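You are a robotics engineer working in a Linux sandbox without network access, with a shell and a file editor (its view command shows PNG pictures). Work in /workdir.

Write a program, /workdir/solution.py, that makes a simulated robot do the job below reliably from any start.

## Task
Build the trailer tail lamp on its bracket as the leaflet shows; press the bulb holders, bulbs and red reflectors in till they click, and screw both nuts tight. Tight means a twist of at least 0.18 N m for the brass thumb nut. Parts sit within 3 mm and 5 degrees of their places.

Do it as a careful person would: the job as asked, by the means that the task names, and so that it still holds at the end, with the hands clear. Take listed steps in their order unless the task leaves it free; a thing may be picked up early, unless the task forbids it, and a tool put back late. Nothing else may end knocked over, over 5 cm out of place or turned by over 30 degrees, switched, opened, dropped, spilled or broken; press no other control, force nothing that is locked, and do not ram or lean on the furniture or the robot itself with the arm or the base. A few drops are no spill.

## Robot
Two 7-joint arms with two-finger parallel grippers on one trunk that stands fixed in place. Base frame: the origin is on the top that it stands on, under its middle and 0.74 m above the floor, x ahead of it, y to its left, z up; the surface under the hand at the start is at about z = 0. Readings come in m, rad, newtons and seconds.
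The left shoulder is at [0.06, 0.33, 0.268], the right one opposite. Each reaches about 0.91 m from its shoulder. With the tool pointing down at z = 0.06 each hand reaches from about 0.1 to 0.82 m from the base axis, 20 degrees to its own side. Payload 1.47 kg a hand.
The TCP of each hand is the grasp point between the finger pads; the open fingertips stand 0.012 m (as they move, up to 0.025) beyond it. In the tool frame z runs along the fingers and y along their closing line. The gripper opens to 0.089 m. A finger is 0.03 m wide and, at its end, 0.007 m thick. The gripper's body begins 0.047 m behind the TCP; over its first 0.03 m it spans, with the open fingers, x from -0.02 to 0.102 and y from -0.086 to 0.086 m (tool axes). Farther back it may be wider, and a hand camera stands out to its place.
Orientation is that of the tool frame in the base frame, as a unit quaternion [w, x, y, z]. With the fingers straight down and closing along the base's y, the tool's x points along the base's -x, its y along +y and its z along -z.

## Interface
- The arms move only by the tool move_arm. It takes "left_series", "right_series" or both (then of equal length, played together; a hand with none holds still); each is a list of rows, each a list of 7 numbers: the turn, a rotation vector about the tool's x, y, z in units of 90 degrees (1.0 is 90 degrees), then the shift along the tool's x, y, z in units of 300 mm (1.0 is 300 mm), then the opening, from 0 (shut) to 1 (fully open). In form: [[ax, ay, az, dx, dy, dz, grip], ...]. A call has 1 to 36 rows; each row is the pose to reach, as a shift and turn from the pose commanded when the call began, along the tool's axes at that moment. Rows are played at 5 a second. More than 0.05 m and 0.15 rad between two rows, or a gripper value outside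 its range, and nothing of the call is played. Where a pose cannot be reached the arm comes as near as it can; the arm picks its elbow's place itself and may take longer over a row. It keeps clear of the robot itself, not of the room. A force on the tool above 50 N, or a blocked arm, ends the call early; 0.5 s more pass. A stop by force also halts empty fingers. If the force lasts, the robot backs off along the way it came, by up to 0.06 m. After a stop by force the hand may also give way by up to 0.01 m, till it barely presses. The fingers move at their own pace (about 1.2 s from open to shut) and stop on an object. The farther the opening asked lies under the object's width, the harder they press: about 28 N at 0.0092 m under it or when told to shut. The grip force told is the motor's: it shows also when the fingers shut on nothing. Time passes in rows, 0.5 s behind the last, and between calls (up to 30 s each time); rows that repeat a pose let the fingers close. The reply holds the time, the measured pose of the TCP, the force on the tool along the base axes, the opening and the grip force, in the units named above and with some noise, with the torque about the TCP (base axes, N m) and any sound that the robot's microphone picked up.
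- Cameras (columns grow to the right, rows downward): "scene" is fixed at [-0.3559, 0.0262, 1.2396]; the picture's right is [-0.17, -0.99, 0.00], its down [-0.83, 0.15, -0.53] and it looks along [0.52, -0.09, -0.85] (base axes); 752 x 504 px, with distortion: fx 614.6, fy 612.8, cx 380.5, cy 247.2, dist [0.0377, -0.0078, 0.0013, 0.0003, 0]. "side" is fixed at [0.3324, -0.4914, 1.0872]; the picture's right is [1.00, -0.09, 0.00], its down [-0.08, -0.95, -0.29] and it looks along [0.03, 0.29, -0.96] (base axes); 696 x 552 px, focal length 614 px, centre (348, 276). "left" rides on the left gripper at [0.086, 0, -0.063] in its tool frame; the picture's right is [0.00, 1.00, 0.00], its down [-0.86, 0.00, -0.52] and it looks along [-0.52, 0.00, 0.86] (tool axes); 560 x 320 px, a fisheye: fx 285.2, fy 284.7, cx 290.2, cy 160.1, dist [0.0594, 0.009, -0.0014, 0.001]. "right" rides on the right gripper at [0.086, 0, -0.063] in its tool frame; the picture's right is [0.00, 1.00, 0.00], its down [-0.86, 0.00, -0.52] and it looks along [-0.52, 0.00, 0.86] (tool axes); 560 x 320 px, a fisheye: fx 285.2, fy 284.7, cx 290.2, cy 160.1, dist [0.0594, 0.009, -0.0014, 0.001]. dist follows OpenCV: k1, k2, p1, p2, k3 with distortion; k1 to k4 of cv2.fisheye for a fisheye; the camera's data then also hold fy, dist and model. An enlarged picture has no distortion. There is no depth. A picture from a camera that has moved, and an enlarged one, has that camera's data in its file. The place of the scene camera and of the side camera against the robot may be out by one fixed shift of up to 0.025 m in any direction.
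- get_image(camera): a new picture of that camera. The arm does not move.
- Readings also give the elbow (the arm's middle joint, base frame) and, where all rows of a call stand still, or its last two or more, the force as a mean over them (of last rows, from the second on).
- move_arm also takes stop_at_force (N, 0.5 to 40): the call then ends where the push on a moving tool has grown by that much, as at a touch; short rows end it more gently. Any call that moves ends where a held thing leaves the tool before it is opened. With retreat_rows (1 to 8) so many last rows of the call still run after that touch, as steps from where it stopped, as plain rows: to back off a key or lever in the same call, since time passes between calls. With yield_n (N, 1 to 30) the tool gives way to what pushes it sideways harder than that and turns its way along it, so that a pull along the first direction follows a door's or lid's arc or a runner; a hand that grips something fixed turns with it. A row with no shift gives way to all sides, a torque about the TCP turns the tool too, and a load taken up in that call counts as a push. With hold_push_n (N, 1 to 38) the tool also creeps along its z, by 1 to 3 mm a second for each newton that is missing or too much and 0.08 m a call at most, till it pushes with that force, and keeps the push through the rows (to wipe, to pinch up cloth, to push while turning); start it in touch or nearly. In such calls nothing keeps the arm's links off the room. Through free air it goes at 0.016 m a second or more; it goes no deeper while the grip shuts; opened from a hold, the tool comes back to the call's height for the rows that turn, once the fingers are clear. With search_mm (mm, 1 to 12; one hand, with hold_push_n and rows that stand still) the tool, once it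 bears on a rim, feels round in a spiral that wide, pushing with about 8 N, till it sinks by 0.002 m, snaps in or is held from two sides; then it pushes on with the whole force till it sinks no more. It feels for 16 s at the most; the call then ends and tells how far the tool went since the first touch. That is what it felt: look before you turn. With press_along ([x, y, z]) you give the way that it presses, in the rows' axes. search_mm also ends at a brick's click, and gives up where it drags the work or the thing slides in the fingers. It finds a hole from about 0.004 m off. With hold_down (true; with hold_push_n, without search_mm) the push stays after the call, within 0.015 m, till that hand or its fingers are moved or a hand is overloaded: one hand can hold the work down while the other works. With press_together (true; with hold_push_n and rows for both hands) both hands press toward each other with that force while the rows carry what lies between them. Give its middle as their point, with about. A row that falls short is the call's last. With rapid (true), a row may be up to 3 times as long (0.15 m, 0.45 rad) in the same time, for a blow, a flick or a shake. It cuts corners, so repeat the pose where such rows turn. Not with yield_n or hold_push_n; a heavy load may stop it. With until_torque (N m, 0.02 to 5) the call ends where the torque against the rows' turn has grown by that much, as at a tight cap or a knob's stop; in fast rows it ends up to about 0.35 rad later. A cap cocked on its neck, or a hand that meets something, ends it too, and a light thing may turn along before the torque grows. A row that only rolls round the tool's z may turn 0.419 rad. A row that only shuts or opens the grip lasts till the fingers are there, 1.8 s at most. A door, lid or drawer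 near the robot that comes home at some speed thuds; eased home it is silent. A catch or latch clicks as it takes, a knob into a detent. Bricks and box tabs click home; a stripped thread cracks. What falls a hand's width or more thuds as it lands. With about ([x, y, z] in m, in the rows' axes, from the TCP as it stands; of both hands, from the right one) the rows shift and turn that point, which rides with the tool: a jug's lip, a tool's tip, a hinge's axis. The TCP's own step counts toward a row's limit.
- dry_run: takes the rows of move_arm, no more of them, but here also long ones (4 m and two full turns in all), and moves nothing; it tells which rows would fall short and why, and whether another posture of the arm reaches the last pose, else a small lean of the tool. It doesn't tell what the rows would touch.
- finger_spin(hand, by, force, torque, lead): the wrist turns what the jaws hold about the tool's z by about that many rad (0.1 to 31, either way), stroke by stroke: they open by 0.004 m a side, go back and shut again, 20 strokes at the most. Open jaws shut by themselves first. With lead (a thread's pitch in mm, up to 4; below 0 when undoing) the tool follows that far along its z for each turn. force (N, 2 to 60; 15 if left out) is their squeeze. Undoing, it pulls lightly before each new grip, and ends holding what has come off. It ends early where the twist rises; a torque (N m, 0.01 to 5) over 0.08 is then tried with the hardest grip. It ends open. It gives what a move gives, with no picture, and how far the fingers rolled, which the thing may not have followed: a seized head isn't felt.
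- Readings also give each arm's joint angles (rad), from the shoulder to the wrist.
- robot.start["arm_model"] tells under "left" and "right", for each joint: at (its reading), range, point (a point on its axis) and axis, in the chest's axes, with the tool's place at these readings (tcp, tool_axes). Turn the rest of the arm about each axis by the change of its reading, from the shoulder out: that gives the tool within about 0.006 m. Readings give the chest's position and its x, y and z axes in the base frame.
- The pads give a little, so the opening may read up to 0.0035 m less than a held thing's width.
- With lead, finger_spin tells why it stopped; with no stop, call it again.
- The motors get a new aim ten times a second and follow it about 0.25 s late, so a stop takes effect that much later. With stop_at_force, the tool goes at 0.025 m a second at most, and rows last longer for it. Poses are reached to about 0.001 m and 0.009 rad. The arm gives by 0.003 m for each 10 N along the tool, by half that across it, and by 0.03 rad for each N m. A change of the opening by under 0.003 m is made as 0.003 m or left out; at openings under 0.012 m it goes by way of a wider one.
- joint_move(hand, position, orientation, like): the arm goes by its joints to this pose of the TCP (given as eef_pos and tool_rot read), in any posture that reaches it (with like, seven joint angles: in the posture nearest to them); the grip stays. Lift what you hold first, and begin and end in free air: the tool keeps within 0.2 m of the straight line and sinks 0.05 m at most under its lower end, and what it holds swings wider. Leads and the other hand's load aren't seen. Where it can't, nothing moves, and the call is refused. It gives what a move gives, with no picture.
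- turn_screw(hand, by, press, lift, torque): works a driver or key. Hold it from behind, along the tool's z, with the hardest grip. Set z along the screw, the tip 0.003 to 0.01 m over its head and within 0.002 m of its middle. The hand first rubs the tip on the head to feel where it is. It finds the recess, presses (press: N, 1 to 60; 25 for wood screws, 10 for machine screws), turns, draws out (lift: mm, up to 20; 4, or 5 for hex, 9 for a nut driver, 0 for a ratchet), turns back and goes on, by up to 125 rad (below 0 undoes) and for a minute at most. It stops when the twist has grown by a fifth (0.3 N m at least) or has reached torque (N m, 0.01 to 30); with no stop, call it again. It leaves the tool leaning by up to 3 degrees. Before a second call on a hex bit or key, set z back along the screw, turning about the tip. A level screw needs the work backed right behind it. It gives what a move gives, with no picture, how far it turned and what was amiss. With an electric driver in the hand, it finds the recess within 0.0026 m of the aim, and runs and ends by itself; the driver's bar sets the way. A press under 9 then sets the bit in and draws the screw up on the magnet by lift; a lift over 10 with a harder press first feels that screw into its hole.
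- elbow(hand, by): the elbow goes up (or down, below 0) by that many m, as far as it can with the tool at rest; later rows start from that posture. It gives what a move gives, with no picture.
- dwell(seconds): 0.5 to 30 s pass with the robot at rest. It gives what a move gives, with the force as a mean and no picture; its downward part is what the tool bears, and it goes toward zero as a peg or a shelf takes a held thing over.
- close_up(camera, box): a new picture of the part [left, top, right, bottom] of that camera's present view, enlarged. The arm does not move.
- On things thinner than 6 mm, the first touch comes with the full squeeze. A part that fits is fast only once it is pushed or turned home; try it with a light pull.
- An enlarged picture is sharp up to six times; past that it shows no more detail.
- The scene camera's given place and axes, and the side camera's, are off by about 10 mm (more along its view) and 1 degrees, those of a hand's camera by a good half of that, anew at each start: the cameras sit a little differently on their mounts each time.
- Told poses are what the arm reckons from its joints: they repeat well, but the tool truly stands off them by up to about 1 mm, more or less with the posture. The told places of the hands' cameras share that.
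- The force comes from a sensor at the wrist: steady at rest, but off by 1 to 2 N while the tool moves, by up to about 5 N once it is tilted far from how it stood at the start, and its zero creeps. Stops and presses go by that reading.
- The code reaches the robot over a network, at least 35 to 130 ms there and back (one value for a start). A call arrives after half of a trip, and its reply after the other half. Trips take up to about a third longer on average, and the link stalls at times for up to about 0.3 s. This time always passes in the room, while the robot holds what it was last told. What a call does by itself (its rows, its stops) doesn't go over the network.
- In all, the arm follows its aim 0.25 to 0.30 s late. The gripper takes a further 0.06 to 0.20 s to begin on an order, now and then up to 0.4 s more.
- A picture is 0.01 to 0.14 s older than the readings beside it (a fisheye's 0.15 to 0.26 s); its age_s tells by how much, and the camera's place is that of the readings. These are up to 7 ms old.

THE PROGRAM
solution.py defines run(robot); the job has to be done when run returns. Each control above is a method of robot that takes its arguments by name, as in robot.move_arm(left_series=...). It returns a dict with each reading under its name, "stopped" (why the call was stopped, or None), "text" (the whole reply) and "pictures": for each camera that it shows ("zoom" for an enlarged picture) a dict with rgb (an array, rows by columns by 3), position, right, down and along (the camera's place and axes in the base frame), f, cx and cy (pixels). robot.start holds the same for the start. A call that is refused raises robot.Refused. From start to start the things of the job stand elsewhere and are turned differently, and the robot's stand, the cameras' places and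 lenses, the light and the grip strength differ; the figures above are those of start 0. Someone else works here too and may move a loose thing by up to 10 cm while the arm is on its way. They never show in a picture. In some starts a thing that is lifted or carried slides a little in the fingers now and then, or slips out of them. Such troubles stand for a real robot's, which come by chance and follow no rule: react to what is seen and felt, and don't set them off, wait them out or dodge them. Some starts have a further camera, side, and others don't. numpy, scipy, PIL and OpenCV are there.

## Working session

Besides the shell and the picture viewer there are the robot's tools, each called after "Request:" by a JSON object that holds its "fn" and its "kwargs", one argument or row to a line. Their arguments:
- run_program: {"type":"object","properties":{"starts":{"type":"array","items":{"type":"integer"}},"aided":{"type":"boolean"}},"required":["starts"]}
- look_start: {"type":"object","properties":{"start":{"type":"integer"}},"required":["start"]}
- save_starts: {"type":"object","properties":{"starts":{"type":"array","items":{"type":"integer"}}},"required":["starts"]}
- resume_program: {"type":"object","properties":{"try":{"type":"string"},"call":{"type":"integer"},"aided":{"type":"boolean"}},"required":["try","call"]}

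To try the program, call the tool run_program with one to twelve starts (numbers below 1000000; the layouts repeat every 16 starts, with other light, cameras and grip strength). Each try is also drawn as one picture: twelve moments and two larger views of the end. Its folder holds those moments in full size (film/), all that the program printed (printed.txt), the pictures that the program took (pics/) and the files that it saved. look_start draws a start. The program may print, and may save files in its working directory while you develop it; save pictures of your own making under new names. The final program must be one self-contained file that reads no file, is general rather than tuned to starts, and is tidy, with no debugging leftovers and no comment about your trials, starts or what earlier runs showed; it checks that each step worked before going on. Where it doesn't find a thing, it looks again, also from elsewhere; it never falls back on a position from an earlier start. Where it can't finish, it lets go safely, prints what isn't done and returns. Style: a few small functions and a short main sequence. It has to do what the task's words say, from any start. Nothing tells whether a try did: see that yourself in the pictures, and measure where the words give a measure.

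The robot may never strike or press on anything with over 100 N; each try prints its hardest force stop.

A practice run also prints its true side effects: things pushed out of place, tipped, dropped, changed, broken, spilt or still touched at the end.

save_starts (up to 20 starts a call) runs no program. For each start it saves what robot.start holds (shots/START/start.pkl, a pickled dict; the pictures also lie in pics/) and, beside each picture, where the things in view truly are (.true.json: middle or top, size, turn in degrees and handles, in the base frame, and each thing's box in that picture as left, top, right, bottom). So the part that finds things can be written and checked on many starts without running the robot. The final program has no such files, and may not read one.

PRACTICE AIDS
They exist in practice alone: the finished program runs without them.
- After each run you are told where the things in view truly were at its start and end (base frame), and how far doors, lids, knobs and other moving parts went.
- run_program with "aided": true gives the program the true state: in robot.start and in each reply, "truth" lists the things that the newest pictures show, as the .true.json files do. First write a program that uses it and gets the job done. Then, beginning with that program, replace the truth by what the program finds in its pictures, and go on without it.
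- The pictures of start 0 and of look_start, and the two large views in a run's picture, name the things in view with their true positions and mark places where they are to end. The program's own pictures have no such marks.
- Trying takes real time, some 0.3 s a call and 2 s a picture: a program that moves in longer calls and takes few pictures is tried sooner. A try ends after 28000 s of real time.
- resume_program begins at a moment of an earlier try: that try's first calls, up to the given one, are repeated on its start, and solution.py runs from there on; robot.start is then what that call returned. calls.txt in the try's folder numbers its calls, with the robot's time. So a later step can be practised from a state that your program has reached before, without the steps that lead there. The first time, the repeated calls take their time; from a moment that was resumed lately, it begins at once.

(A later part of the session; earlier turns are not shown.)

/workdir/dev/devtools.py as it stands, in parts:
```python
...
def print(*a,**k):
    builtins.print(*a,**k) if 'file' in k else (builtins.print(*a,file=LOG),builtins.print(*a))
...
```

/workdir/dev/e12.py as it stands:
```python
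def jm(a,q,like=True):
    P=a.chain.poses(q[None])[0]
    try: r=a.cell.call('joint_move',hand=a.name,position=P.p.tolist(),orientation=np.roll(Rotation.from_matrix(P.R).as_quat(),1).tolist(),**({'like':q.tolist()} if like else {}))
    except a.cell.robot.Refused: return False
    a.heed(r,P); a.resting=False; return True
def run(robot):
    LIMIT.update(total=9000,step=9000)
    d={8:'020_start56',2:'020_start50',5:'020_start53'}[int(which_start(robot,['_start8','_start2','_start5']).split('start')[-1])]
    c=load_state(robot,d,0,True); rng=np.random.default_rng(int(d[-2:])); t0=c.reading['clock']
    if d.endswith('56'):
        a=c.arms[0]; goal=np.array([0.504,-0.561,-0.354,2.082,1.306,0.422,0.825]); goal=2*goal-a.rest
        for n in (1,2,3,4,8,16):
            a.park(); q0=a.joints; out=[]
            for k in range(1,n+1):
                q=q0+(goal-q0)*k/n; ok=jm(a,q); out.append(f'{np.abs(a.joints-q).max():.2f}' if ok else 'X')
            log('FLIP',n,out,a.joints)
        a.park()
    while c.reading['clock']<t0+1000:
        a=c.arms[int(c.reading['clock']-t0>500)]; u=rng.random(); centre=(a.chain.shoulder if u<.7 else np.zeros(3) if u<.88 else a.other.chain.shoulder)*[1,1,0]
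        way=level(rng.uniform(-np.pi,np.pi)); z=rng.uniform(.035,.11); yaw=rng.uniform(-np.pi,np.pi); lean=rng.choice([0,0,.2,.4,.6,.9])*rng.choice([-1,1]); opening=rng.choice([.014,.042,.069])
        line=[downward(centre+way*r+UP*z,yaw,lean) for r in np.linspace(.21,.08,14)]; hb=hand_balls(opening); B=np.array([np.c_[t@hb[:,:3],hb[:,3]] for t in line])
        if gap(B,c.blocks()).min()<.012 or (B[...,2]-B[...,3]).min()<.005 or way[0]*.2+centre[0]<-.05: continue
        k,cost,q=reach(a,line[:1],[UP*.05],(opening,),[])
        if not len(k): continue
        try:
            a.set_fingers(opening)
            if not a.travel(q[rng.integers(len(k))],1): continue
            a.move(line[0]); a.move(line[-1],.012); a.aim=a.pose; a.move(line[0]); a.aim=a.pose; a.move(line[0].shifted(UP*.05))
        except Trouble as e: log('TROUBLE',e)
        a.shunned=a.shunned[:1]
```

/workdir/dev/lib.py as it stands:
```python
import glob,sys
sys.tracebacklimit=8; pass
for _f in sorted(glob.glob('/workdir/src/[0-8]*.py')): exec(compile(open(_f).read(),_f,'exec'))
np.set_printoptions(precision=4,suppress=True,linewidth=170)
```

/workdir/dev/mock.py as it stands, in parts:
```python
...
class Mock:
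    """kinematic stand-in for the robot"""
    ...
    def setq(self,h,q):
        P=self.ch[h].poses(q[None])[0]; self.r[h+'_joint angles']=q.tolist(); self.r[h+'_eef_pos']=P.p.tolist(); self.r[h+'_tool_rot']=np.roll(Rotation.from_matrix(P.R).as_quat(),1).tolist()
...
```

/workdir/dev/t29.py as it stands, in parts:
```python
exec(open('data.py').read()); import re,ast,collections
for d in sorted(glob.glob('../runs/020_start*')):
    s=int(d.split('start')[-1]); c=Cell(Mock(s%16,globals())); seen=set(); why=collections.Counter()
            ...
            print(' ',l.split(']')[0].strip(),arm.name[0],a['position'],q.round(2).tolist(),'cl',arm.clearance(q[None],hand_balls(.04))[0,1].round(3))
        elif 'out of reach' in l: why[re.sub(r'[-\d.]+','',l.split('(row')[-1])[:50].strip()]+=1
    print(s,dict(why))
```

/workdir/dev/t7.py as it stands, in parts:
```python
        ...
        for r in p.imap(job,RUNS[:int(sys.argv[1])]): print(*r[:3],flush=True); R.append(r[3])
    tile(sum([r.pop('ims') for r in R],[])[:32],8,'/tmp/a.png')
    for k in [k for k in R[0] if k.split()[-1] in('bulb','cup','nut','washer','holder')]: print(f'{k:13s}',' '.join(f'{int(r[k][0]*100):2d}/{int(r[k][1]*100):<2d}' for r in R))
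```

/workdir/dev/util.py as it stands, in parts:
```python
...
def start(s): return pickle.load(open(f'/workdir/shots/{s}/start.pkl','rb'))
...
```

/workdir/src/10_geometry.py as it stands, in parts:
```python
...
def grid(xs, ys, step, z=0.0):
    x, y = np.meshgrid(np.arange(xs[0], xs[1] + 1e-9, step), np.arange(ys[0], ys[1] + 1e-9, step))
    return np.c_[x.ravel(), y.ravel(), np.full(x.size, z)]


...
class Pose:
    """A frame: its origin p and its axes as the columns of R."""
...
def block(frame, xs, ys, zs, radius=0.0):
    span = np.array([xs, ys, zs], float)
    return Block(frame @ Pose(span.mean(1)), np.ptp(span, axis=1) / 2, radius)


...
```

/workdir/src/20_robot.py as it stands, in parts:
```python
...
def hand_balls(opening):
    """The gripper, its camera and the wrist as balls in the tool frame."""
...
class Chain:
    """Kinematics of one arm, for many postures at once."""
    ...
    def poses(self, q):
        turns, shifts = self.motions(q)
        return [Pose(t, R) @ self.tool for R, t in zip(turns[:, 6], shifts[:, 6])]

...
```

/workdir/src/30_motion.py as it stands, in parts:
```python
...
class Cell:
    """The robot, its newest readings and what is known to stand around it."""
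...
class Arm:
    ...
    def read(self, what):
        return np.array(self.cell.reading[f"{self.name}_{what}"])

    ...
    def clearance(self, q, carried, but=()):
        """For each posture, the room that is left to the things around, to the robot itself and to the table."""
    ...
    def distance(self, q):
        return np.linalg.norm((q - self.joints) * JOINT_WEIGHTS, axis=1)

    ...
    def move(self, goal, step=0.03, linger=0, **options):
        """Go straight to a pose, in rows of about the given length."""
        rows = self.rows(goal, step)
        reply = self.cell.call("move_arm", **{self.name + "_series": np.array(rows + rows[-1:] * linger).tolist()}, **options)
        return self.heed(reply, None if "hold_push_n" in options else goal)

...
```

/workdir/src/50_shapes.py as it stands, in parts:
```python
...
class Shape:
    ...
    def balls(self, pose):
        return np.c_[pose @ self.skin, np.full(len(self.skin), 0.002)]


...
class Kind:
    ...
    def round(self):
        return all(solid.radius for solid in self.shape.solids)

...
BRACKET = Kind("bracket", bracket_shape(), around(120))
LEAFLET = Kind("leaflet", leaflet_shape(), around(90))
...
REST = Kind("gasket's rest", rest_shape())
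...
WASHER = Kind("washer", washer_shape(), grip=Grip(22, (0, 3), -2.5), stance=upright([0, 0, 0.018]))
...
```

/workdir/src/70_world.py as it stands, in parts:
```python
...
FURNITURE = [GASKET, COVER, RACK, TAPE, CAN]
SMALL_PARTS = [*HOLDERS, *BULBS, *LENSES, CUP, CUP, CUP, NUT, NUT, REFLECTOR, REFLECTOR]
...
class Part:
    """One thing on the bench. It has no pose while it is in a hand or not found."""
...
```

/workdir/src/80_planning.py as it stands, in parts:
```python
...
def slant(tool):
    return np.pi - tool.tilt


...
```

Request:
{"fn": "run_program", "kwargs": {
  "starts": [8,2,5]
}}

```text
start 8: the program ran to its end; ended at 1018 s after 601 calls; force stops 0; side effects: none; picture: runs/021_start8/film.png
truly, at the start (base frame, m): blue lamp gasket middle [0.37, 0.175, 0.014], turned 0.0 degrees; black lamp cover middle [0.37, -0.275, 0.017], turned 0.0 degrees; chrome reflector cup middle [0.198, -0.104, 0.013], turned -145.0 degrees; orange lamp lens middle [0.375, -0.447, 0.019], turned 80.0 degrees; chrome reflector cup middle [0.541, -0.356, 0.013], turned -111.0 degrees; red lamp lens middle [0.182, -0.276, 0.019], turned 78.0 degrees; chrome reflector cup middle [0.251, -0.391, 0.013], turned 126.0 degrees; white lamp lens middle [0.527, -0.462, 0.019], turned -157.0 degrees; nylon washer middle [0.25, 0.31, 0.02], turned -90.0 degrees; nylon washer middle [0.25, 0.26, 0.02], turned -90.0 degrees; orange bulb holder middle [0.192, 0.269, 0.014], turned -166.0 degrees; orange lamp bulb middle [0.461, -0.002, 0.009], turned -107.0 degrees; red bulb holder middle [0.294, 0.372, 0.014], turned -73.0 degrees; red lamp bulb middle [0.424, 0.309, 0.009], turned -88.0 degrees; white bulb holder middle [0.691, 0.34, 0.014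], turned -53.0 degrees; white lamp bulb middle [0.504, 0.405, 0.009], turned 167.0 degrees
truly, at the end (base frame, m): blue lamp gasket middle [0.37, 0.175, 0.014], turned 0.0 degrees; black lamp cover middle [0.37, -0.275, 0.017], turned 0.0 degrees; chrome reflector cup middle [0.198, -0.104, 0.013], turned -145.0 degrees; orange lamp lens middle [0.375, -0.447, 0.019], turned 80.0 degrees; chrome reflector cup middle [0.541, -0.356, 0.013], turned -111.0 degrees; red lamp lens middle [0.182, -0.276, 0.019], turned 78.0 degrees; chrome reflector cup middle [0.251, -0.391, 0.013], turned 126.0 degrees; white lamp lens middle [0.527, -0.462, 0.019], turned -157.0 degrees; nylon washer middle [0.25, 0.31, 0.02], turned -90.0 degrees; nylon washer middle [0.25, 0.26, 0.02], turned -90.0 degrees; orange bulb holder middle [0.192, 0.269, 0.014], turned -166.0 degrees; orange lamp bulb middle [0.461, -0.002, 0.009], turned -107.0 degrees; red bulb holder middle [0.294, 0.372, 0.014], turned -73.0 degrees; red lamp bulb middle [0.424, 0.309, 0.009], turned -88.0 degrees; white bulb holder middle [0.691, 0.34, 0.014], turned -53.0 degrees; white lamp bulb middle [0.504, 0.405, 0.009], turned 167.0 degrees

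start 2: the program ran to its end; ended at 1007 s after 480 calls; force stops 0; side effects: porch lamp odd1 was pushed out of place; pressed on porch wall with the arm or base; picture: runs/021_start2/film.png
truly, at the start (base frame, m): blue lamp gasket middle [0.549, 0.324, 0.014], turned -46.0 degrees; black lamp cover middle [0.298, -0.05, 0.017], turned -47.0 degrees; chrome reflector cup middle [0.025, 0.104, 0.013], turned 105.0 degrees; orange lamp lens middle [0.083, -0.062, 0.019], turned -91.0 degrees; chrome reflector cup middle [0.422, 0.009, 0.013], turned 21.0 degrees; red lamp lens middle [0.094, -0.185, 0.019], turned 21.0 degrees; chrome reflector cup middle [0.196, 0.296, 0.013], turned 158.0 degrees; white lamp lens middle [0.247, -0.122, 0.019], turned 146.0 degrees; nylon washer middle [0.625, 0.487, 0.02], turned -154.0 degrees; nylon washer middle [0.58, 0.465, 0.02], turned -154.0 degrees; orange bulb holder middle [0.839, 0.206, 0.014], turned -43.0 degrees; orange lamp bulb middle [0.556, 0.567, 0.009], turned 36.0 degrees; red bulb holder middle [0.555, 0.153, 0.014], turned 112.0 degrees; red lamp bulb middle [0.527, 0.076, 0.009], turned -176.0 degrees; white bulb holder middle [0.693, 0.397, 0.014], turned -172.0 degrees; white lamp bulb middle [0.744, 0.427, 0.009], turned -123.0 degrees
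truly, at the end (base frame, m): blue lamp gasket middle [0.549, 0.324, 0.014], turned -46.0 degrees; black lamp cover middle [0.298, -0.05, 0.017], turned -47.0 degrees; chrome reflector cup middle [0.025, 0.104, 0.013], turned 105.0 degrees; orange lamp lens middle [0.083, -0.062, 0.019], turned -91.0 degrees; chrome reflector cup middle [0.422, 0.009, 0.013], turned 21.0 degrees; red lamp lens middle [0.094, -0.185, 0.019], turned 21.0 degrees; chrome reflector cup middle [0.196, 0.296, 0.013], turned 158.0 degrees; white lamp lens middle [0.247, -0.122, 0.019], turned 146.0 degrees; nylon washer middle [0.625, 0.487, 0.02], turned -154.0 degrees; nylon washer middle [0.58, 0.465, 0.02], turned -154.0 degrees; orange bulb holder middle [0.839, 0.206, 0.014], turned -43.0 degrees; orange lamp bulb middle [0.556, 0.567, 0.009], turned 36.0 degrees; red bulb holder middle [0.555, 0.153, 0.014], turned 112.0 degrees; red lamp bulb middle [0.527, 0.076, 0.009], turned -176.0 degrees; white bulb holder middle [0.693, 0.397, 0.014], turned -172.0 degrees; white lamp bulb middle [0.744, 0.427, 0.009], turned -123.0 degrees

start 5: the program ran to its end; ended at 1131 s after 573 calls; force stops 0; side effects: pressed on the robot itself with the arm or base; picture: runs/021_start5/film.png
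truly, at the start (base frame, m): blue lamp gasket middle [0.397, 0.174, 0.014], turned 0.0 degrees; black lamp cover middle [0.338, -0.354, 0.017], turned 85.0 degrees; chrome reflector cup middle [0.54, -0.507, 0.013], turned 83.0 degrees; orange lamp lens middle [0.137, -0.41, 0.019], turned -32.0 degrees; chrome reflector cup middle [0.546, -0.382, 0.013], turned -123.0 degrees; red lamp lens middle [0.478, -0.014, 0.019], turned -165.0 degrees; chrome reflector cup middle [0.218, -0.271, 0.013], turned 155.0 degrees; white lamp lens middle [0.267, -0.548, 0.019], turned -112.0 degrees; nylon washer middle [0.251, 0.303, 0.02], turned -89.0 degrees; nylon washer middle [0.251, 0.253, 0.02], turned -89.0 degrees; orange bulb holder middle [0.201, 0.126, 0.014], turned -89.0 degrees; orange lamp bulb middle [0.377, 0.26, 0.009], turned 70.0 degrees; red bulb holder middle [0.175, -0.02, 0.014], turned 68.0 degrees; red lamp bulb middle [0.157, 0.334, 0.009], turned 37.0 degrees; white bulb holder middle [0.206, 0.056, 0.014], turned -166.0 degrees; white lamp bulb middle [0.24, -0.117, 0.009], turned -89.0 degrees
truly, at the end (base frame, m): blue lamp gasket middle [0.397, 0.174, 0.014], turned 0.0 degrees; black lamp cover middle [0.338, -0.353, 0.017], turned 85.0 degrees; chrome reflector cup middle [0.54, -0.507, 0.013], turned 83.0 degrees; orange lamp lens middle [0.137, -0.41, 0.019], turned -32.0 degrees; chrome reflector cup middle [0.546, -0.382, 0.013], turned -123.0 degrees; red lamp lens middle [0.478, -0.014, 0.019], turned -165.0 degrees; chrome reflector cup middle [0.218, -0.271, 0.013], turned 155.0 degrees; white lamp lens middle [0.267, -0.548, 0.019], turned -112.0 degrees; nylon washer middle [0.251, 0.303, 0.02], turned -89.0 degrees; nylon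 washer middle [0.251, 0.253, 0.02], turned -89.0 degrees; orange bulb holder middle [0.201, 0.126, 0.014], turned -89.0 degrees; orange lamp bulb middle [0.377, 0.26, 0.009], turned 70.0 degrees; red bulb holder middle [0.175, -0.02, 0.014], turned 68.0 degrees; red lamp bulb middle [0.157, 0.334, 0.009], turned 37.0 degrees; white bulb holder middle [0.206, 0.056, 0.014], turned -166.0 degrees; white lamp bulb middle [0.24, -0.117, 0.009], turned -89.0 degrees
```

```bash
cd /workdir/dev; grep FLIP ../runs/021_start8/log.txt; cat > rec.py <<'EOF'
exec(open('data.py').read()); import re
def records(d):
    f=open(d+'/rec.pkl','rb'); out=[]
    while 1:
        try: out.append(pickle.load(f))
        except EOFError: return out
def state(d,k=0):
    s=int(d.split('start')[-1]); S=pickle.load(open(f'/workdir/runs/{d}/state{k:02d}.pkl','rb')); c=Cell(Mock(s%16,globals())); c.lamp=Pose(*S['lamp'])
    c.parts=[Part(BRACKET)]+[Part(kind) for kind in [LEAFLET,REST,*FURNITURE,*SMALL_PARTS,WASHER,WASHER]]
    for p,(P,*r) in zip(c.parts,S['parts']): p.pose=P and Pose(*P); p.last_seen,p.handled,p.fast,p.fitted=r
    c.keep_out={"wall": block(c.lamp, (-2, 2), (0.39, 1), (0, 2))}
    for a,(e,rest,resting,asked,aim) in zip(c.arms,S['arms']): a.camera_error=Pose(*e); a.rest,a.resting=rest,True; c.robot.setq(a.name,rest)
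    c.reading=dict(c.robot.r)
    for a in c.arms: a.aim=a.pose
    return c
EOF
cat > t30.py <<'EOF'
exec(open('rec.py').read()); import collections
for d,w in (('021_start8','020_start56'),('021_start2','020_start50'),('021_start5','020_start53')):
    c=state(w); R=records('../runs/'+d); why=collections.Counter(); dev=[]
    for r in R:
        h=r['hand']; a=c.arms[h=='right']; q0,q1=(np.array(r[k][h][0]) for k in('before','after'))
        if r['control']=='joint_move' and r['text']!='REFUSED':
            e=np.abs(q1-r['args']['like']).max(); dev.append(e)
            if e>.3: print(d,r['n'],h,'jm differs',np.round(r['args']['like'],2),q1.round(2))
        if r['control']=='move_arm' and np.abs(q1-q0).max()>1.6: print(d,r['n'],h,'rows jump',q0.round(2),q1.round(2))
        for l in r['text'].split('\n'):
            if 'out of reach' in l or l.startswith(('stopped','heard')): why[re.sub(r'[-\d.]+','',l.split('(row')[-1]).split('; short')[0][:60]]+=1
        if r['text']=='REFUSED': why['REF']+=1
        cl=a.clearance(q1[None],hand_balls(min(r['after'][h][1],.089)))[0]
        if cl[0]<-.003: print(d,r['n'],h,r['control'],'near things',cl.round(3),q1.round(2))
    print(d,len(dev),np.percentile(dev,[50,90,99]).round(3),dict(why))
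EOF
python3 t30.py | cut -c1-330 | head -50
```

```text
FLIP 1 ['0.04'] [ 1.463 -0.599 -0.675  2.861  2.641 -0.841  1.611]
FLIP 2 ['X', '0.05'] [ 1.459 -0.592 -0.682  2.857  2.642 -0.836  1.595]
FLIP 3 ['2.13', '0.03', '0.05'] [ 1.456 -0.599 -0.667  2.864  2.641 -0.84   1.616]
FLIP 4 ['X', 'X', '0.03', '0.06'] [ 1.45  -0.611 -0.668  2.866  2.637 -0.84   1.613]
FLIP 8 ['0.01', '0.00', '0.01', '0.01', '0.04', '0.02', '0.01', '0.04'] [ 1.463 -0.604 -0.674  2.866  2.635 -0.841  1.614]
FLIP 16 ['0.01', '0.01', '0.00', '0.01', '0.01', '0.01', '0.01', '0.02', '0.03', '0.04', '0.04', '0.03', '0.01', '0.01', '0.06', '0.04'] [ 1.47  -0.609 -0.682  2.862  2.634 -0.845  1.616]
021_start8 14 left jm differs [ 0.18 -0.54 -0.24  1.82  0.86  0.85  0.56] [ 2.15 -0.77 -0.63  0.95  2.04 -1.29 -1.57]
021_start8 61 left rows jump [ 0.48 -0.82  0.58  3.09  0.56  0.86 -0.99] [ 1.72 -2.02 -1.23  3.16 -1.22  2.01  0.24]
021_start8 87 left rows jump [-1.12 -0.7   0.73  2.98  0.39  0.92 -1.04] [ 0.37 -1.82 -1.06  3.16 -1.02  2.    0.18]
021_start8 184 left rows jump [-2.12 -0.87  0.62  3.08  0.59  0.92  1.25] [-0.83 -2.02 -1.16  3.16 -1.15  2.01  2.51]
021_start8 330 right rows jump [ 0.39 -0.96  0.65  3.04  0.62  1.04  0.69] [ 1.72 -1.98 -0.99  3.16 -0.98  1.97  1.97]
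021_start8 361 right rows jump [-1.44 -0.88  0.63  3.07  0.6   0.94  0.33] [-0.15 -2.02 -1.14  3.16 -1.13  2.01  1.6 ]
021_start8 453 right rows jump [-2.   -0.88  0.62  3.08  0.58  0.94  1.42] [-0.72 -2.01 -1.14  3.16 -1.13  2.    2.67]
021_start8 238 [0.026 0.072 0.205] {'REF': 8, ' : joint ,  at its end ( is at the shoulder)': 8, " : the arm would meet the robot's body": 53, 'stopped in row  (left hand): the arm was blocked (forearm on': 2, ' : joint  at its end ( is at the shoulder)': 2, ' : the arm would meet the other arm': 2}
021_start2 7 left rows jump [-1.3  -0.53  0.73  2.94  0.8   1.05 -2.72] [-0.16 -1.25 -1.18  3.16 -0.76  1.28 -1.74]
021_start2 81 left rows jump [ 0.77 -0.6   0.76  2.92  0.8   1.14 -2.76] [ 1.92 -1.42 -1.16  3.16 -0.76  1.47 -1.74]
021_start2 243 left rows jump [ 0.82 -0.88  0.64  3.07  0.61  0.94 -1.06] [ 2.12 -2.02 -1.15  3.16 -1.14  2.01  0.22]
021_start2 268 right move_arm near things [-0.033  0.008  0.088] [ 2.87 -1.54 -0.7   3.16 -0.86  1.65  2.29]
021_start2 270 right move_arm near things [-0.006  0.05   0.137] [ 2.77 -1.1  -0.52  2.94 -0.67  1.38  2.12]
021_start2 271 right move_arm near things [-0.006  0.05   0.137] [ 2.77 -1.1  -0.52  2.94 -0.67  1.38  2.12]
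021_start2 313 right rows jump [ 0.9  -0.79  0.56  3.1   0.54  0.83  0.48] [ 2.   -1.76 -1.19  3.18 -1.19  1.74  1.58]
021_start2 313 right move_arm near things [-0.085 -0.005  0.05 ] [ 2.   -1.76 -1.19  3.18 -1.19  1.74  1.58]
021_start2 314 right move_arm near things [-0.085 -0.005  0.051] [ 1.99 -1.76 -1.19  3.18 -1.19  1.74  1.58]
021_start2 315 right move_arm near things [-0.086 -0.004  0.051] [ 2.   -1.75 -1.19  3.17 -1.18  1.73  1.59]
021_start2 316 right move_arm near things [-0.085 -0.004  0.056] [ 2.   -1.76 -1.19  3.17 -1.18  1.74  1.59]
021_start2 317 right jm differs [ 1.3  -1.49 -0.72  3.06 -1.49  1.05  1.58] [ 1.98 -1.78 -1.16  3.16 -1.24  1.75  1.61]
021_start2 317 right joint_move near things [-0.084  0.     0.062] [ 1.98 -1.78 -1.16  3.16 -1.24  1.75  1.61]
021_start2 318 right move_arm near things [-0.084  0.001  0.057] [ 1.98 -1.78 -1.16  3.16 -1.23  1.75  1.62]
021_start2 319 right jm differs [-0.49 -1.1   0.7   2.99  0.66  1.22 -1.85] [ 1.95 -1.78 -1.14  3.16 -1.21  1.74  1.57]
021_start2 319 right joint_move near things [-0.082  0.001  0.06 ] [ 1.95 -1.78 -1.14  3.16 -1.21  1.74  1.57]
021_start2 320 right move_arm near things [-0.082  0.001  0.059] [ 1.95 -1.77 -1.14  3.16 -1.21  1.74  1.58]
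021_start2 321 right jm differs [ 1.15 -0.78  0.    2.94  0.19  1.09  0.89] [ 1.96 -1.8  -1.14  3.16 -1.21  1.77  1.57]
021_start2 321 right joint_move near things [-0.082 -0.     0.06 ] [ 1.96 -1.8  -1.14  3.16 -1.21  1.77  1.57]
021_start2 322 right move_arm near things [-0.082  0.     0.06 ] [ 1.96 -1.79 -1.13  3.15 -1.21  1.77  1.58]
021_start2 323 right jm differs [ 1.16 -0.97 -0.22  2.92 -0.84  1.55  2.15] [ 1.96 -1.8  -1.13  3.15 -1.22  1.79  1.58]
021_start2 323 right joint_move near things [-0.082 -0.001  0.06 ] [ 1.96 -1.8  -1.13  3.15 -1.22  1.79  1.58]
021_start2 324 right move_arm near things [-0.082 -0.     0.062] [ 1.97 -1.8  -1.13  3.15 -1.22  1.79  1.59]
021_start2 325 right jm differs [ 1.37 -1.43 -0.67  3.   -1.63  1.13  1.86] [ 1.96 -1.81 -1.12  3.14 -1.23  1.8   1.6 ]
021_start2 325 right joint_move near things [-0.081 -0.001  0.064] [ 1.96 -1.81 -1.12  3.14 -1.23  1.8   1.6 ]
021_start2 326 right move_arm near things [-0.082 -0.001  0.064] [ 1.96 -1.81 -1.12  3.14 -1.23  1.8   1.6 ]
021_start2 327 right jm differs [ 0.02 -1.27 -0.56  2.95 -0.62  1.46  0.86] [ 1.96 -1.81 -1.12  3.14 -1.23  1.81  1.6 ]
021_start2 327 right joint_move near things [-0.081 -0.001  0.065] [ 1.96 -1.81 -1.12  3.14 -1.23  1.81  1.6 ]
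021_start2 328 right move_arm near things [-0.081 -0.001  0.063] [ 1.96 -1.81 -1.12  3.14 -1.24  1.81  1.6 ]
021_start2 329 right jm differs [ 1.25 -0.72 -0.7   2.74 -0.16  1.29 -2.27] [ 1.96 -1.82 -1.12  3.14 -1.24  1.83  1.56]
021_start2 329 right joint_move near things [-0.081 -0.002  0.063] [ 1.96 -1.82 -1.12  3.14 -1.24  1.83  1.56]
021_start2 330 right move_arm near things [-0.081 -0.002  0.069] [ 1.96 -1.82 -1.12  3.14 -1.24  1.83  1.57]
021_start2 331 right jm differs [ 1.72 -0.85 -0.9   2.52 -0.59  1.51  1.86] [ 1.96 -1.82 -1.11  3.13 -1.24  1.85  1.58]
021_start2 331 right joint_move near things [-0.081 -0.002  0.07 ] [ 1.96 -1.82 -1.11  3.13 -1.24  1.85  1.58]
021_start2 332 right move_arm near things [-0.081 -0.001  0.07 ] [ 1.96 -1.81 -1.11  3.13 -1.23  1.84  1.58]
021_start2 333 right jm differs [ 0.86 -1.12 -0.7   2.98 -0.66  1.25 -1.71] [ 1.96 -1.82 -1.11  3.12 -1.23  1.85  1.53]
021_start2 333 right joint_move near things [-0.081 -0.002  0.07 ] [ 1.96 -1.82 -1.11  3.12 -1.23  1.85  1.53]
021_start2 334 right move_arm near things [-0.081 -0.002  0.07 ] [ 1.96 -1.82 -1.11  3.12 -1.23  1.86  1.53]
021_start2 335 right jm differs [ 1.66 -0.82 -0.56  2.64 -0.62  1.33 -0.59] [ 1.98 -1.83 -1.1   3.1  -1.23  1.88  1.47]
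021_start2 335 right joint_move near things [-0.081 -0.003  0.074] [ 1.98 -1.83 -1.1   3.1  -1.23  1.88  1.47]
021_start2 336 right move_arm near things [-0.082 -0.003  0.069] [ 1.98 -1.83 -1.1   3.1  -1.23  1.88  1.48]
021_start2 337 right jm differs [ 1.49 -1.53 -1.    3.07 -0.4   1.17  1.67] [ 1.97 -1.84 -1.09  3.1  -1.2   1.88  1.49]Exception ignored on flushing sys.stdout:
BrokenPipeError: [Errno 32] Broken pipe
```

```bash
cd /workdir/dev; cat > t31.py <<'EOF'
exec(open('rec.py').read()); import collections
for d,w in (('021_start8','020_start56'),('021_start2','020_start50'),('021_start5','020_start53')):
    c=state(w); R=records('../runs/'+d); n=0; acc=[]
    for r in R:
        h=r['hand']; a=c.arms[h=='right']; q0,q1=(np.array(r[k][h][0]) for k in('before','after'))
        if d.endswith('2') and r['n']>312: break
        for l in r['text'].split('\n'):
            if l.startswith('stopped') and 'block' in l: print(d,r['n'],l[:110],q0.round(2),q1.round(2))
        if r['control']=='joint_move':
            like=np.array(r['args']['like']); Q=np.linspace(q0,like,21); P=np.array([p.p for p in a.chain.poses(Q)]); cl=a.clearance(Q,hand_balls(min(r['before'][h][1],.089)))
            f=f"dev{np.linalg.norm(P-np.linspace(P[0],P[-1],21),axis=1).max():.2f} sink{P[[0,-1],2].min()-P[:,2].min():.2f} len{np.linalg.norm(P[0]-P[-1]):.2f} cl{cl.min(0).round(3)} slant{slant(a.chain.poses(like[None])[0]):.1f}"
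            if r['text']=='REFUSED' or np.abs(q1-like).max()>.3:
                n+=1
                if n<11: print(d[-1],r['n'],'REF' if r['text']=='REFUSED' else 'DIF',q0.round(1),like.round(1),f)
            else: acc.append(cl.min(0))
    print('accepted',len(acc),'bad',n,np.percentile(acc,[0,3,10],axis=0).round(3).tolist())
EOF
python3 t31.py | sed 's/  */ /g; s/\([[, ]-\?\)0\./\1./g' | cut -c1-230
```

```text
8 9 REF [-.5 -.5 -. 1.3 -. 1.7 . ] [ .5 -.6 -.4 2.1 1.3 .4 .8] dev0.08 sink0.00 len0.31 cl[.1 .081 .206] slant1.6
8 14 DIF [-.5 -.5 -. 1.3 -. 1.7 . ] [ .2 -.5 -.2 1.8 .9 .8 .6] dev0.03 sink0.00 len0.25 cl[.1 .081 .206] slant1.4
8 20 REF [-.5 -.5 -. 1.3 -. 1.7 . ] [ . -.5 -.2 1.7 .6 1.1 .4] dev0.02 sink0.00 len0.22 cl[.1 .082 .206] slant1.2
8 21 REF [-.5 -.5 -. 1.3 -. 1.7 . ] [ .5 -.6 -.4 2.1 1.3 .4 .8] dev0.08 sink0.00 len0.31 cl[.1 .08 .206] slant1.6
8 67 REF [ 1. -1.4 -.2 3. -1.6 .3 1.2] [ .1 -1.2 .7 3. -2.1 -1.1 2.1] dev0.08 sink0.00 len0.36 cl[.1 .022 .116] slant0.4
8 131 REF [-1.1 -.5 -. 2.7 -. 1.3 -. ] [-.4 -.6 .7 3.1 -.5 1. 2.3] dev0.01 sink0.00 len0.11 cl[.098 .036 .084] slant0.9
021_start8 208 stopped in row 5 (left hand): the arm was blocked (forearm on the robot's body); the commanded pose is now the [-2.33 -.87 .58 3.07 .55 .94 -.08] [-1.47 -1.2 -.66 3.16 -.66 1.18 .73]
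021_start8 209 stopped in row 1 (left hand): the arm was blocked (forearm on the robot's body); the commanded pose is now the [-1.47 -1.2 -.66 3.16 -.66 1.18 .73] [-1.47 -1.2 -.66 3.16 -.65 1.17 .73]
8 240 REF [ 2.3 -.4 .8 2.8 -.3 1.3 -.6] [ 2.2 -.5 .7 3. -.4 1.4 -.7] dev0.01 sink0.00 len0.12 cl[.1 .015 .06 ] slant1.1
8 368 REF [ .3 -.8 .3 2.9 -1.8 -.2 -1.3] [ .3 -.5 .7 3. -2.1 -.9 -2.3] dev0.05 sink0.00 len0.31 cl[.087 .02 .084] slant0.4
8 587 REF [ .8 .4 .1 1.9 .5 1.5 -2.6] [ 1.6 -.1 -.3 2.3 1.5 .5 -2. ] dev0.06 sink0.00 len0.26 cl[.084 .023 .102] slant1.0
accepted 237 bad 9 [[.025, .006, .051], [.04, .01, .062], [.065, .019, .079]]
2 65 REF [ .6 -.3 .5 2.3 -2.8 -.7 .5] [ .6 -. .7 2.7 -2.7 -1. .3] dev0.04 sink0.00 len0.30 cl[.072 .019 .094] slant0.6
2 106 REF [-. -1.1 .2 3. -1.8 -.5 1.4] [ .1 -1. .7 3. -2.1 -1.2 1.1] dev0.05 sink0.00 len0.32 cl[.096 .029 .122] slant0.4
2 166 REF [-.7 -.6 .7 2.7 -2.7 -1. .9] [ 1. -.8 .7 2.8 -2.6 -1.1 2.1] dev0.07 sink0.00 len0.27 cl[.1 .011 .128] slant0.0
2 168 REF [-.7 -.6 .7 2.7 -2.7 -1. .9] [ .3 -.7 .7 2.7 -2.6 -.9 -.2] dev0.02 sink0.00 len0.19 cl[.1 .042 .127] slant0.2
2 248 REF [ .4 -1. -.1 2.9 -1.6 .4 .5] [-1.5 -.5 .7 2.8 -2.3 -1. .8] dev0.08 sink0.00 len0.31 cl[.084 .053 .101] slant0.4
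021_start2 298 stopped in row 5 (right hand): the arm was blocked (arm near the robot's body); the commanded pose is now the [ .4 .11 .69 2.83 -2.31 -.67 .38] [ .31 .04 .61 2.92 -2.37 -.71 .27]
accepted 93 bad 5 [[-.006, .004, .051], [.032, .008, .059], [.045, .013, .066]]
5 291 REF [-.5 -.5 -. 1.3 -. 1.7 . ] [ .3 -.4 -.4 1.9 1.4 .4 .1] dev0.09 sink0.00 len0.28 cl[.1 .083 .206] slant1.6
5 361 REF [ .6 -1.1 .5 2.8 -3. -.6 -2.2] [ 1.1 -.7 .7 2.8 -2.6 -1. -2.4] dev0.03 sink0.00 len0.25 cl[.1 .02 .118] slant0.0
5 387 REF [ 1.6 -1. -.2 2.8 -1.8 .4 -. ] [ .4 -.3 .6 2.8 -2.7 -.9 -. ] dev0.09 sink0.00 len0.35 cl[.1 .015 .087] slant0.2
5 477 REF [ .2 -.3 .4 2.8 -2.2 -.9 .2] [ .2 -.1 .7 3. -2.1 -.8 .3] dev0.01 sink0.00 len0.14 cl[.1 .031 .063] slant0.6
5 539 REF [ 1. -.9 .5 2.8 -2.5 -.6 2.4] [ 1.1 -.7 .7 2.8 -2.6 -.9 2.5] dev0.02 sink0.00 len0.17 cl[.1 .009 .103] slant0.0
021_start5 571 stopped in row 5 (right hand): the arm was blocked (upper arm on the robot's body); the commanded pose is now [-2.23 -.77 .54 3.11 .52 .8 -.24] [-1.27 -1.27 -1.03 3.16 -1.03 1.34 .71]
accepted 168 bad 5 [[.024, .003, .051], [.041, .007, .062], [.064, .019, .072]]
```

```bash
cd /workdir/dev; cat > t32.py <<'EOF'
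exec(open('rec.py').read())
S=[]
for d in ('021_start8','021_start2','021_start5'):
    c=Cell(Mock(int(d[-1]),globals())); last=None
    for r in records('../runs/'+d):
        if d.endswith('2') and r['n']>312: break
        h=r['hand']; a=c.arms[h=='right']; q,w=np.array(r['after'][h][0]),min(.089,r['after'][h][1])
        if r['control']=='move_arm' and "would meet the robot's body" in r['text'] and (last is None or np.abs(q-last).max()>.05): S.append((a,q,w,1)); last=q
        elif r['text']!='REFUSED' and 'out of reach' not in r['text']: S.append((a,q,w,0))
pickle.dump([(a.name,a.cell.robot.start['arm_model'],q,w,b) for a,q,w,b in S],open('bound.pkl','wb'))
names=['mast','top','pole','head','Rplate','Rcol','Rplug','Lplate','Lcol','Lplug']
def terms(a,q,w):
    B=a.chain.balls(q[None],hand_balls(w))[0]; D=np.array([b.distance(B[2:,:3])-B[2:,3] for b in a.cell.own]); i,j=np.unravel_index(D.argmin(),D.shape)
    big=B[:,3]>.02; E=np.linalg.norm(B[6:,None,:3]-B[:4,:3],axis=2)-B[6:,None,3]-B[:4,3]; E[:3]=1; k,l=np.unravel_index(E.argmin(),E.shape); P=a.chain.poses(q[None])[0]
    return f'{names[i]}-b{j+2} {D.min()*1000:.0f} | self b{k+6}-b{l} {E.min()*1000:.0f} | r{min(np.hypot(*(P.p-m.chain.shoulder)[:2]) for m in a.cell.arms)*1000:.0f} z{P.p[2]*1000:.0f} s{slant(P):.1f} w{w*1000:.0f} q{q[1:6].round(1)}'
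print(sum(s[3] for s in S),len(S))
for t in sorted(terms(a,q,w) for a,q,w,b in S if b and q[3]<3.1): print(t)
EOF
python3 t32.py | sed 's/  */ /g; s/\([[, s]-\?\)0\./\1./g' | cut -c1-130
```

```text
141 1434
Lcol-b11 13 | self b20-b1 -13 | r146 z93 s.2 w14 q[-.8 -.6 3. 2.6 -.7]
Lcol-b11 17 | self b11-b0 28 | r174 z103 s.0 w69 q[-.4 .6 2.7 -2.8 -.7]
Lcol-b11 18 | self b11-b0 18 | r109 z101 s.6 w14 q[-.7 .7 3. .2 1.4]
Lcol-b11 22 | self b11-b1 42 | r174 z86 s.0 w14 q[-.3 -.7 2.8 2.8 -.7]
Lcol-b11 22 | self b9-b0 30 | r112 z45 s.6 w42 q[-.4 .7 3. .1 1. ]
Lcol-b11 23 | self b21-b1 7 | r173 z84 s.2 w14 q[-.6 -.6 2.9 2.5 -.6]
Lcol-b11 24 | self b9-b1 21 | r139 z37 s.4 w69 q[-.5 -.7 3.1 -.3 .9]
Lcol-b11 25 | self b9-b0 20 | r138 z45 s.4 w14 q[-.6 .7 3.1 .3 1. ]
Lcol-b11 26 | self b21-b1 9 | r178 z60 s.2 w14 q[-.5 -.7 2.9 2.6 -.5]
Lcol-b11 35 | self b9-b0 22 | r173 z76 s.2 w14 q[-.8 .7 3. .5 1.1]
Lcol-b13 20 | self b20-b0 -5 | r150 z99 s.2 w69 q[-.7 .3 3. -2.8 -.6]
Lcol-b13 20 | self b20-b1 -17 | r150 z109 s.2 w14 q[-.9 -.5 3. 2.4 -.9]
Lcol-b13 20 | self b20-b1 -8 | r116 z88 s.0 w42 q[-.5 -.4 2.9 2.8 -.7]
Lcol-b17 23 | self b21-b0 8 | r145 z52 s.6 w14 q[ .2 .5 3. -2.5 -.6]
Lcol-b17 35 | self b20-b1 3 | r162 z102 s.4 w14 q[-.6 .3 3. 2.7 -.6]
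Lcol-b18 29 | self b21-b0 -3 | r139 z48 s.2 w42 q[-.3 .1 3. -2.6 -.5]
Lcol-b19 22 | self b21-b0 -8 | r139 z52 s.2 w42 q[-.4 -. 3. -2.7 -.4]
Lcol-b19 30 | self b21-b1 0 | r162 z77 s.4 w14 q[-.4 .3 3. 2.6 -.5]
Lcol-b20 33 | self b22-b1 -15 | r153 z40 s.2 w42 q[-.4 -.4 3.1 2.3 -.5]
Lcol-b23 23 | self b9-b0 39 | r93 z76 s.6 w69 q[-.6 .6 3. .3 1.3]
Lcol-b23 24 | self b9-b0 37 | r113 z49 s.6 w69 q[-.4 .6 3. .5 1.1]
Lcol-b23 39 | self b13-b0 57 | r129 z95 s.6 w69 q[-.6 .6 2.9 .5 1.4]
Lcol-b27 35 | self b11-b1 45 | r124 z87 s.9 w69 q[-.1 -.2 2.8 -.3 1.4]
Lcol-b39 14 | self b20-b1 6 | r111 z74 s.2 w14 q[-.3 -.4 2.9 2.8 -.7]
Lcol-b39 20 | self b13-b0 56 | r115 z107 s.9 w14 q[-.4 -.1 3. .4 1.4]
Lcol-b39 20 | self b20-b1 42 | r164 z78 s.9 w69 q[ .4 -.4 2.8 2.5 -.7]
Lcol-b39 23 | self b9-b0 16 | r114 z106 s.6 w14 q[-.9 .7 3.1 .1 1.3]
Lcol-b39 25 | self b20-b1 5 | r160 z81 s.6 w68 q[-. -.5 3. 2.4 -.7]
Lcol-b39 25 | self b9-b0 39 | r148 z66 s.9 w42 q[-.3 .2 3. -.6 1.2]
Lcol-b39 25 | self b9-b1 37 | r132 z103 s.6 w69 q[-.8 -.1 3.1 .3 1.3]
Lcol-b39 43 | self b22-b0 11 | r163 z35 s.2 w69 q[-.2 .6 3. -2.4 -.4]
Lcol-b40 24 | self b9-b1 46 | r106 z83 s.6 w69 q[-.6 -.6 3. -.4 1.4]
Lcol-b40 33 | self b9-b1 93 | r109 z55 s.9 w14 q[-. -.6 2.8 -.2 1.2]
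Lcol-b40 37 | self b9-b0 70 | r112 z85 s.6 w42 q[-.5 . 2.9 -.1 1.3]
Lcol-b40 38 | self b9-b3 265 | r120 z89 s.6 w42 q[.7 .1 1.6 .8 .8]
Lcol-b40 39 | self b9-b1 28 | r115 z100 s.4 w42 q[-.9 -.6 3. -.4 1.4]
Lcol-b45 21 | self b9-b0 48 | r116 z95 s.9 w69 q[-.4 .8 2.9 -.2 1.3]
Lcol-b45 26 | self b9-b0 73 | r109 z69 s.9 w42 q[-.2 .1 2.9 -.4 1.3]
Lcol-b56 16 | self b21-b1 1 | r147 z67 s.4 w68 q[-.2 -.5 3. 2.4 -.7]
Lcol-b56 24 | self b20-b0 11 | r138 z91 s.4 w14 q[-.2 .3 2.9 -2.6 -.8]
Lcol-b56 28 | self b19-b1 30 | r144 z89 s.2 w69 q[-.3 -.5 2.8 2.7 -.8]
Lcol-b56 32 | self b11-b0 41 | r141 z93 s.9 w14 q[-.5 .7 3. .7 1.5]
Lcol-b56 33 | self b20-b0 11 | r136 z86 s.0 w69 q[-.4 .5 2.9 -2.8 -.7]
Lcol-b56 69 | self b9-b0 17 | r195 z81 s.6 w42 q[-.7 .4 3.1 .9 1.2]
Lplate-b44 20 | self b9-b0 37 | r122 z35 s.6 w69 q[-.3 .3 3. .4 1. ]
Rcol-b11 14 | self b11-b0 20 | r135 z89 s.4 w14 q[-.8 -.6 3. -.4 1.3]
Rcol-b11 14 | self b20-b1 13 | r139 z89 s.0 w69 q[-.5 .5 2.9 -2.8 -.7]
Rcol-b11 17 | self b11-b0 27 | r106 z92 s.6 w14 q[-.8 .7 3. .2 1.3]
Rcol-b11 18 | self b21-b0 -5 | r163 z51 s.2 w69 q[-.4 -.5 3. 2.3 -.5]
Rcol-b11 19 | self b9-b0 35 | r138 z78 s.4 w14 q[-.7 -.7 3. -.4 1.2]
Rcol-b11 20 | self b11-b0 23 | r174 z108 s.0 w69 q[-.4 -.7 2.7 2.8 -.8]
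Rcol-b11 22 | self b21-b1 2 | r159 z80 s.2 w69 q[-.5 .4 3. -2.5 -.6]
Rcol-b13 30 | self b9-b0 30 | r97 z103 s.4 w69 q[-.9 -. 3.1 -. 1.4]
Rcol-b13 37 | self b21-b1 1 | r163 z85 s.2 w42 q[-.6 .5 3. -2.7 -.6]
Rcol-b17 33 | self b20-b0 -5 | r143 z96 s.2 w42 q[-.6 -.4 3. 2.5 -.8]
Rcol-b18 25 | self b21-b0 -13 | r136 z72 s.2 w14 q[-.5 -.5 3. 2.5 -.7]
Rcol-b18 27 | self b20-b1 -3 | r137 z95 s.2 w14 q[-.5 .1 3. -2.7 -.7]
Rcol-b18 27 | self b22-b0 -7 | r147 z36 s.4 w14 q[-.1 -.4 3.1 2.3 -.5]
Rcol-b19 34 | self b20-b0 -7 | r175 z99 s.6 w14 q[-.2 -.1 3.1 2.3 -.8]
Rcol-b23 29 | self b9-b1 35 | r112 z59 s.6 w42 q[-.5 .6 3. .1 1.1]
Rcol-b23 35 | self b9-b0 52 | r118 z75 s.6 w69 q[-.5 -.6 2.9 -.4 1.3]
Rcol-b23 39 | self b9-b1 50 | r122 z79 s.6 w69 q[-.5 .7 2.9 .1 1.2]
Rcol-b23 39 | self b9-b1 83 | r113 z77 s.9 w14 q[-.2 .8 2.8 -.2 1.3]
Rcol-b23 40 | self b9-b3 257 | r115 z83 s.6 w14 q[.8 .7 1.7 .2 .6]
Rcol-b27 21 | self b11-b1 35 | r96 z68 s.9 w14 q[-.1 .2 2.9 .2 1.3]
Rcol-b30 33 | self b9-b3 309 | r117 z79 s.9 w42 q[ 1.3 -.5 .6 1. 2. ]
Rcol-b39 18 | self b19-b1 5 | r121 z100 s.2 w14 q[-.4 .5 2.9 -2.7 -.8]
Rcol-b39 18 | self b20-b0 32 | r146 z81 s.4 w69 q[-.1 -.5 2.8 2.6 -.8]
Rcol-b39 22 | self b19-b0 8 | r132 z102 s.2 w14 q[-.4 -.4 2.9 2.7 -.8]
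Rcol-b39 24 | self b20-b1 23 | r157 z97 s.4 w69 q[-.2 .6 2.9 -2.5 -.8]
Rcol-b39 27 | self b9-b0 24 | r139 z82 s.6 w69 q[-.8 -.6 3.1 -.7 1.4]
Rcol-b40 39 | self b9-b0 37 | r116 z94 s.4 w69 q[-.8 -. 3.1 .1 1.3]
Rcol-b56 13 | self b19-b0 40 | r153 z104 s.9 w69 q[ .3 -.4 2.8 2.6 -.9]
Rcol-b56 17 | self b20-b0 -1 | r139 z93 s.4 w42 q[-.3 -.5 3. 2.5 -.8]
Rcol-b56 23 | self b20-b0 -6 | r119 z90 s.0 w42 q[-.5 -.5 2.9 2.8 -.7]
Rcol-b56 24 | self b9-b3 244 | r138 z79 s.6 w42 q[ .7 .5 1.8 -.6 .1]
Rcol-b56 42 | self b9-b1 19 | r162 z108 s.6 w69 q[-.9 .7 3.1 . 1.2]
Rcol-b56 45 | self b9-b1 16 | r140 z82 s.4 w42 q[-.9 .6 3.1 .7 1.3]
Rplate-b24 27 | self b9-b1 50 | r99 z51 s.6 w14 q[-.4 .1 3. . 1.1]
Rplug-b38 34 | self b9-b1 82 | r139 z60 s.9 w68 q[-.1 .2 2.9 -.5 1.2]
pole-b10 26 | self b11-b1 80 | r201 z74 s.2 w14 q[ .1 -.6 2.5 3.1 -.7]
pole-b8 15 | self b9-b3 228 | r163 z68 s.6 w68 q[ .5 -.3 2. -.6 .9]
top-b16 -18 | self b9-b2 165 | r313 z49 s.2 w69 q[ .1 -.4 2.5 .1 .8]
top-b16 -29 | self b9-b2 135 | r273 z43 s.4 w69 q[ .1 .4 2.6 1.6 -.1]
top-b38 -23 | self b9-b1 88 | r263 z61 s.2 w42 q[-.3 .2 2.9 .4 .7]
top-b54 -15 | self b9-b2 117 | r328 z62 s.0 w69 q[-.1 .2 2.7 . .5]
```

```bash
cd /workdir/dev; cat > t33.py <<'EOF'
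exec(open('data.py').read())
import matplotlib; matplotlib.use('Agg'); import matplotlib.pyplot as plt
S=pickle.load(open('bound.pkl','rb')); chest=np.array([0,0,.2678]); fig,ax=plt.subplots(1,3,figsize=(15,5))
for n,m,q,w,b in S:
    ch=Chain(m[n],chest); B=ch.balls(q[None],hand_balls(w))[0][6:]
    for y in(-.33,.33):
        rel=B[:,:3]-[.06,y,0]; d=np.hypot(rel[:,0],rel[:,1])-B[:,3]; d[rel[:,2]>.19]=1; k=d.argmin()
        if d[k]<.11 and q[3]<3.12:
            col='k' if not b else 'r' if k+6==11 else 'b' if k+6 in(39,56,38,55) else 'g' if k+6>22 else 'm'
            a=np.arctan2(rel[k,1],rel[k,0]); ax[0].plot(d[k]*np.cos(a),d[k]*np.sin(a),'o' if b else '.',c=col,ms=5 if b else 2); ax[1].plot(d[k],rel[k,2],'o' if b else '.',c=col,ms=5 if b else 2); ax[2].plot(q[3],d[k],'o' if b else '.',c=col,ms=5 if b else 2)
ax[0].set_aspect(1); [a.grid() for a in ax]; plt.tight_layout(); plt.savefig('/tmp/a.png',dpi=80)
EOF
python3 t33.py 2>&1 | tail -3
```

```text
    import matplotlib; matplotlib.use('Agg'); import matplotlib.pyplot as plt
    ^^^^^^^^^^^^^^^^^
ModuleNotFoundError: No module named 'matplotlib'
```

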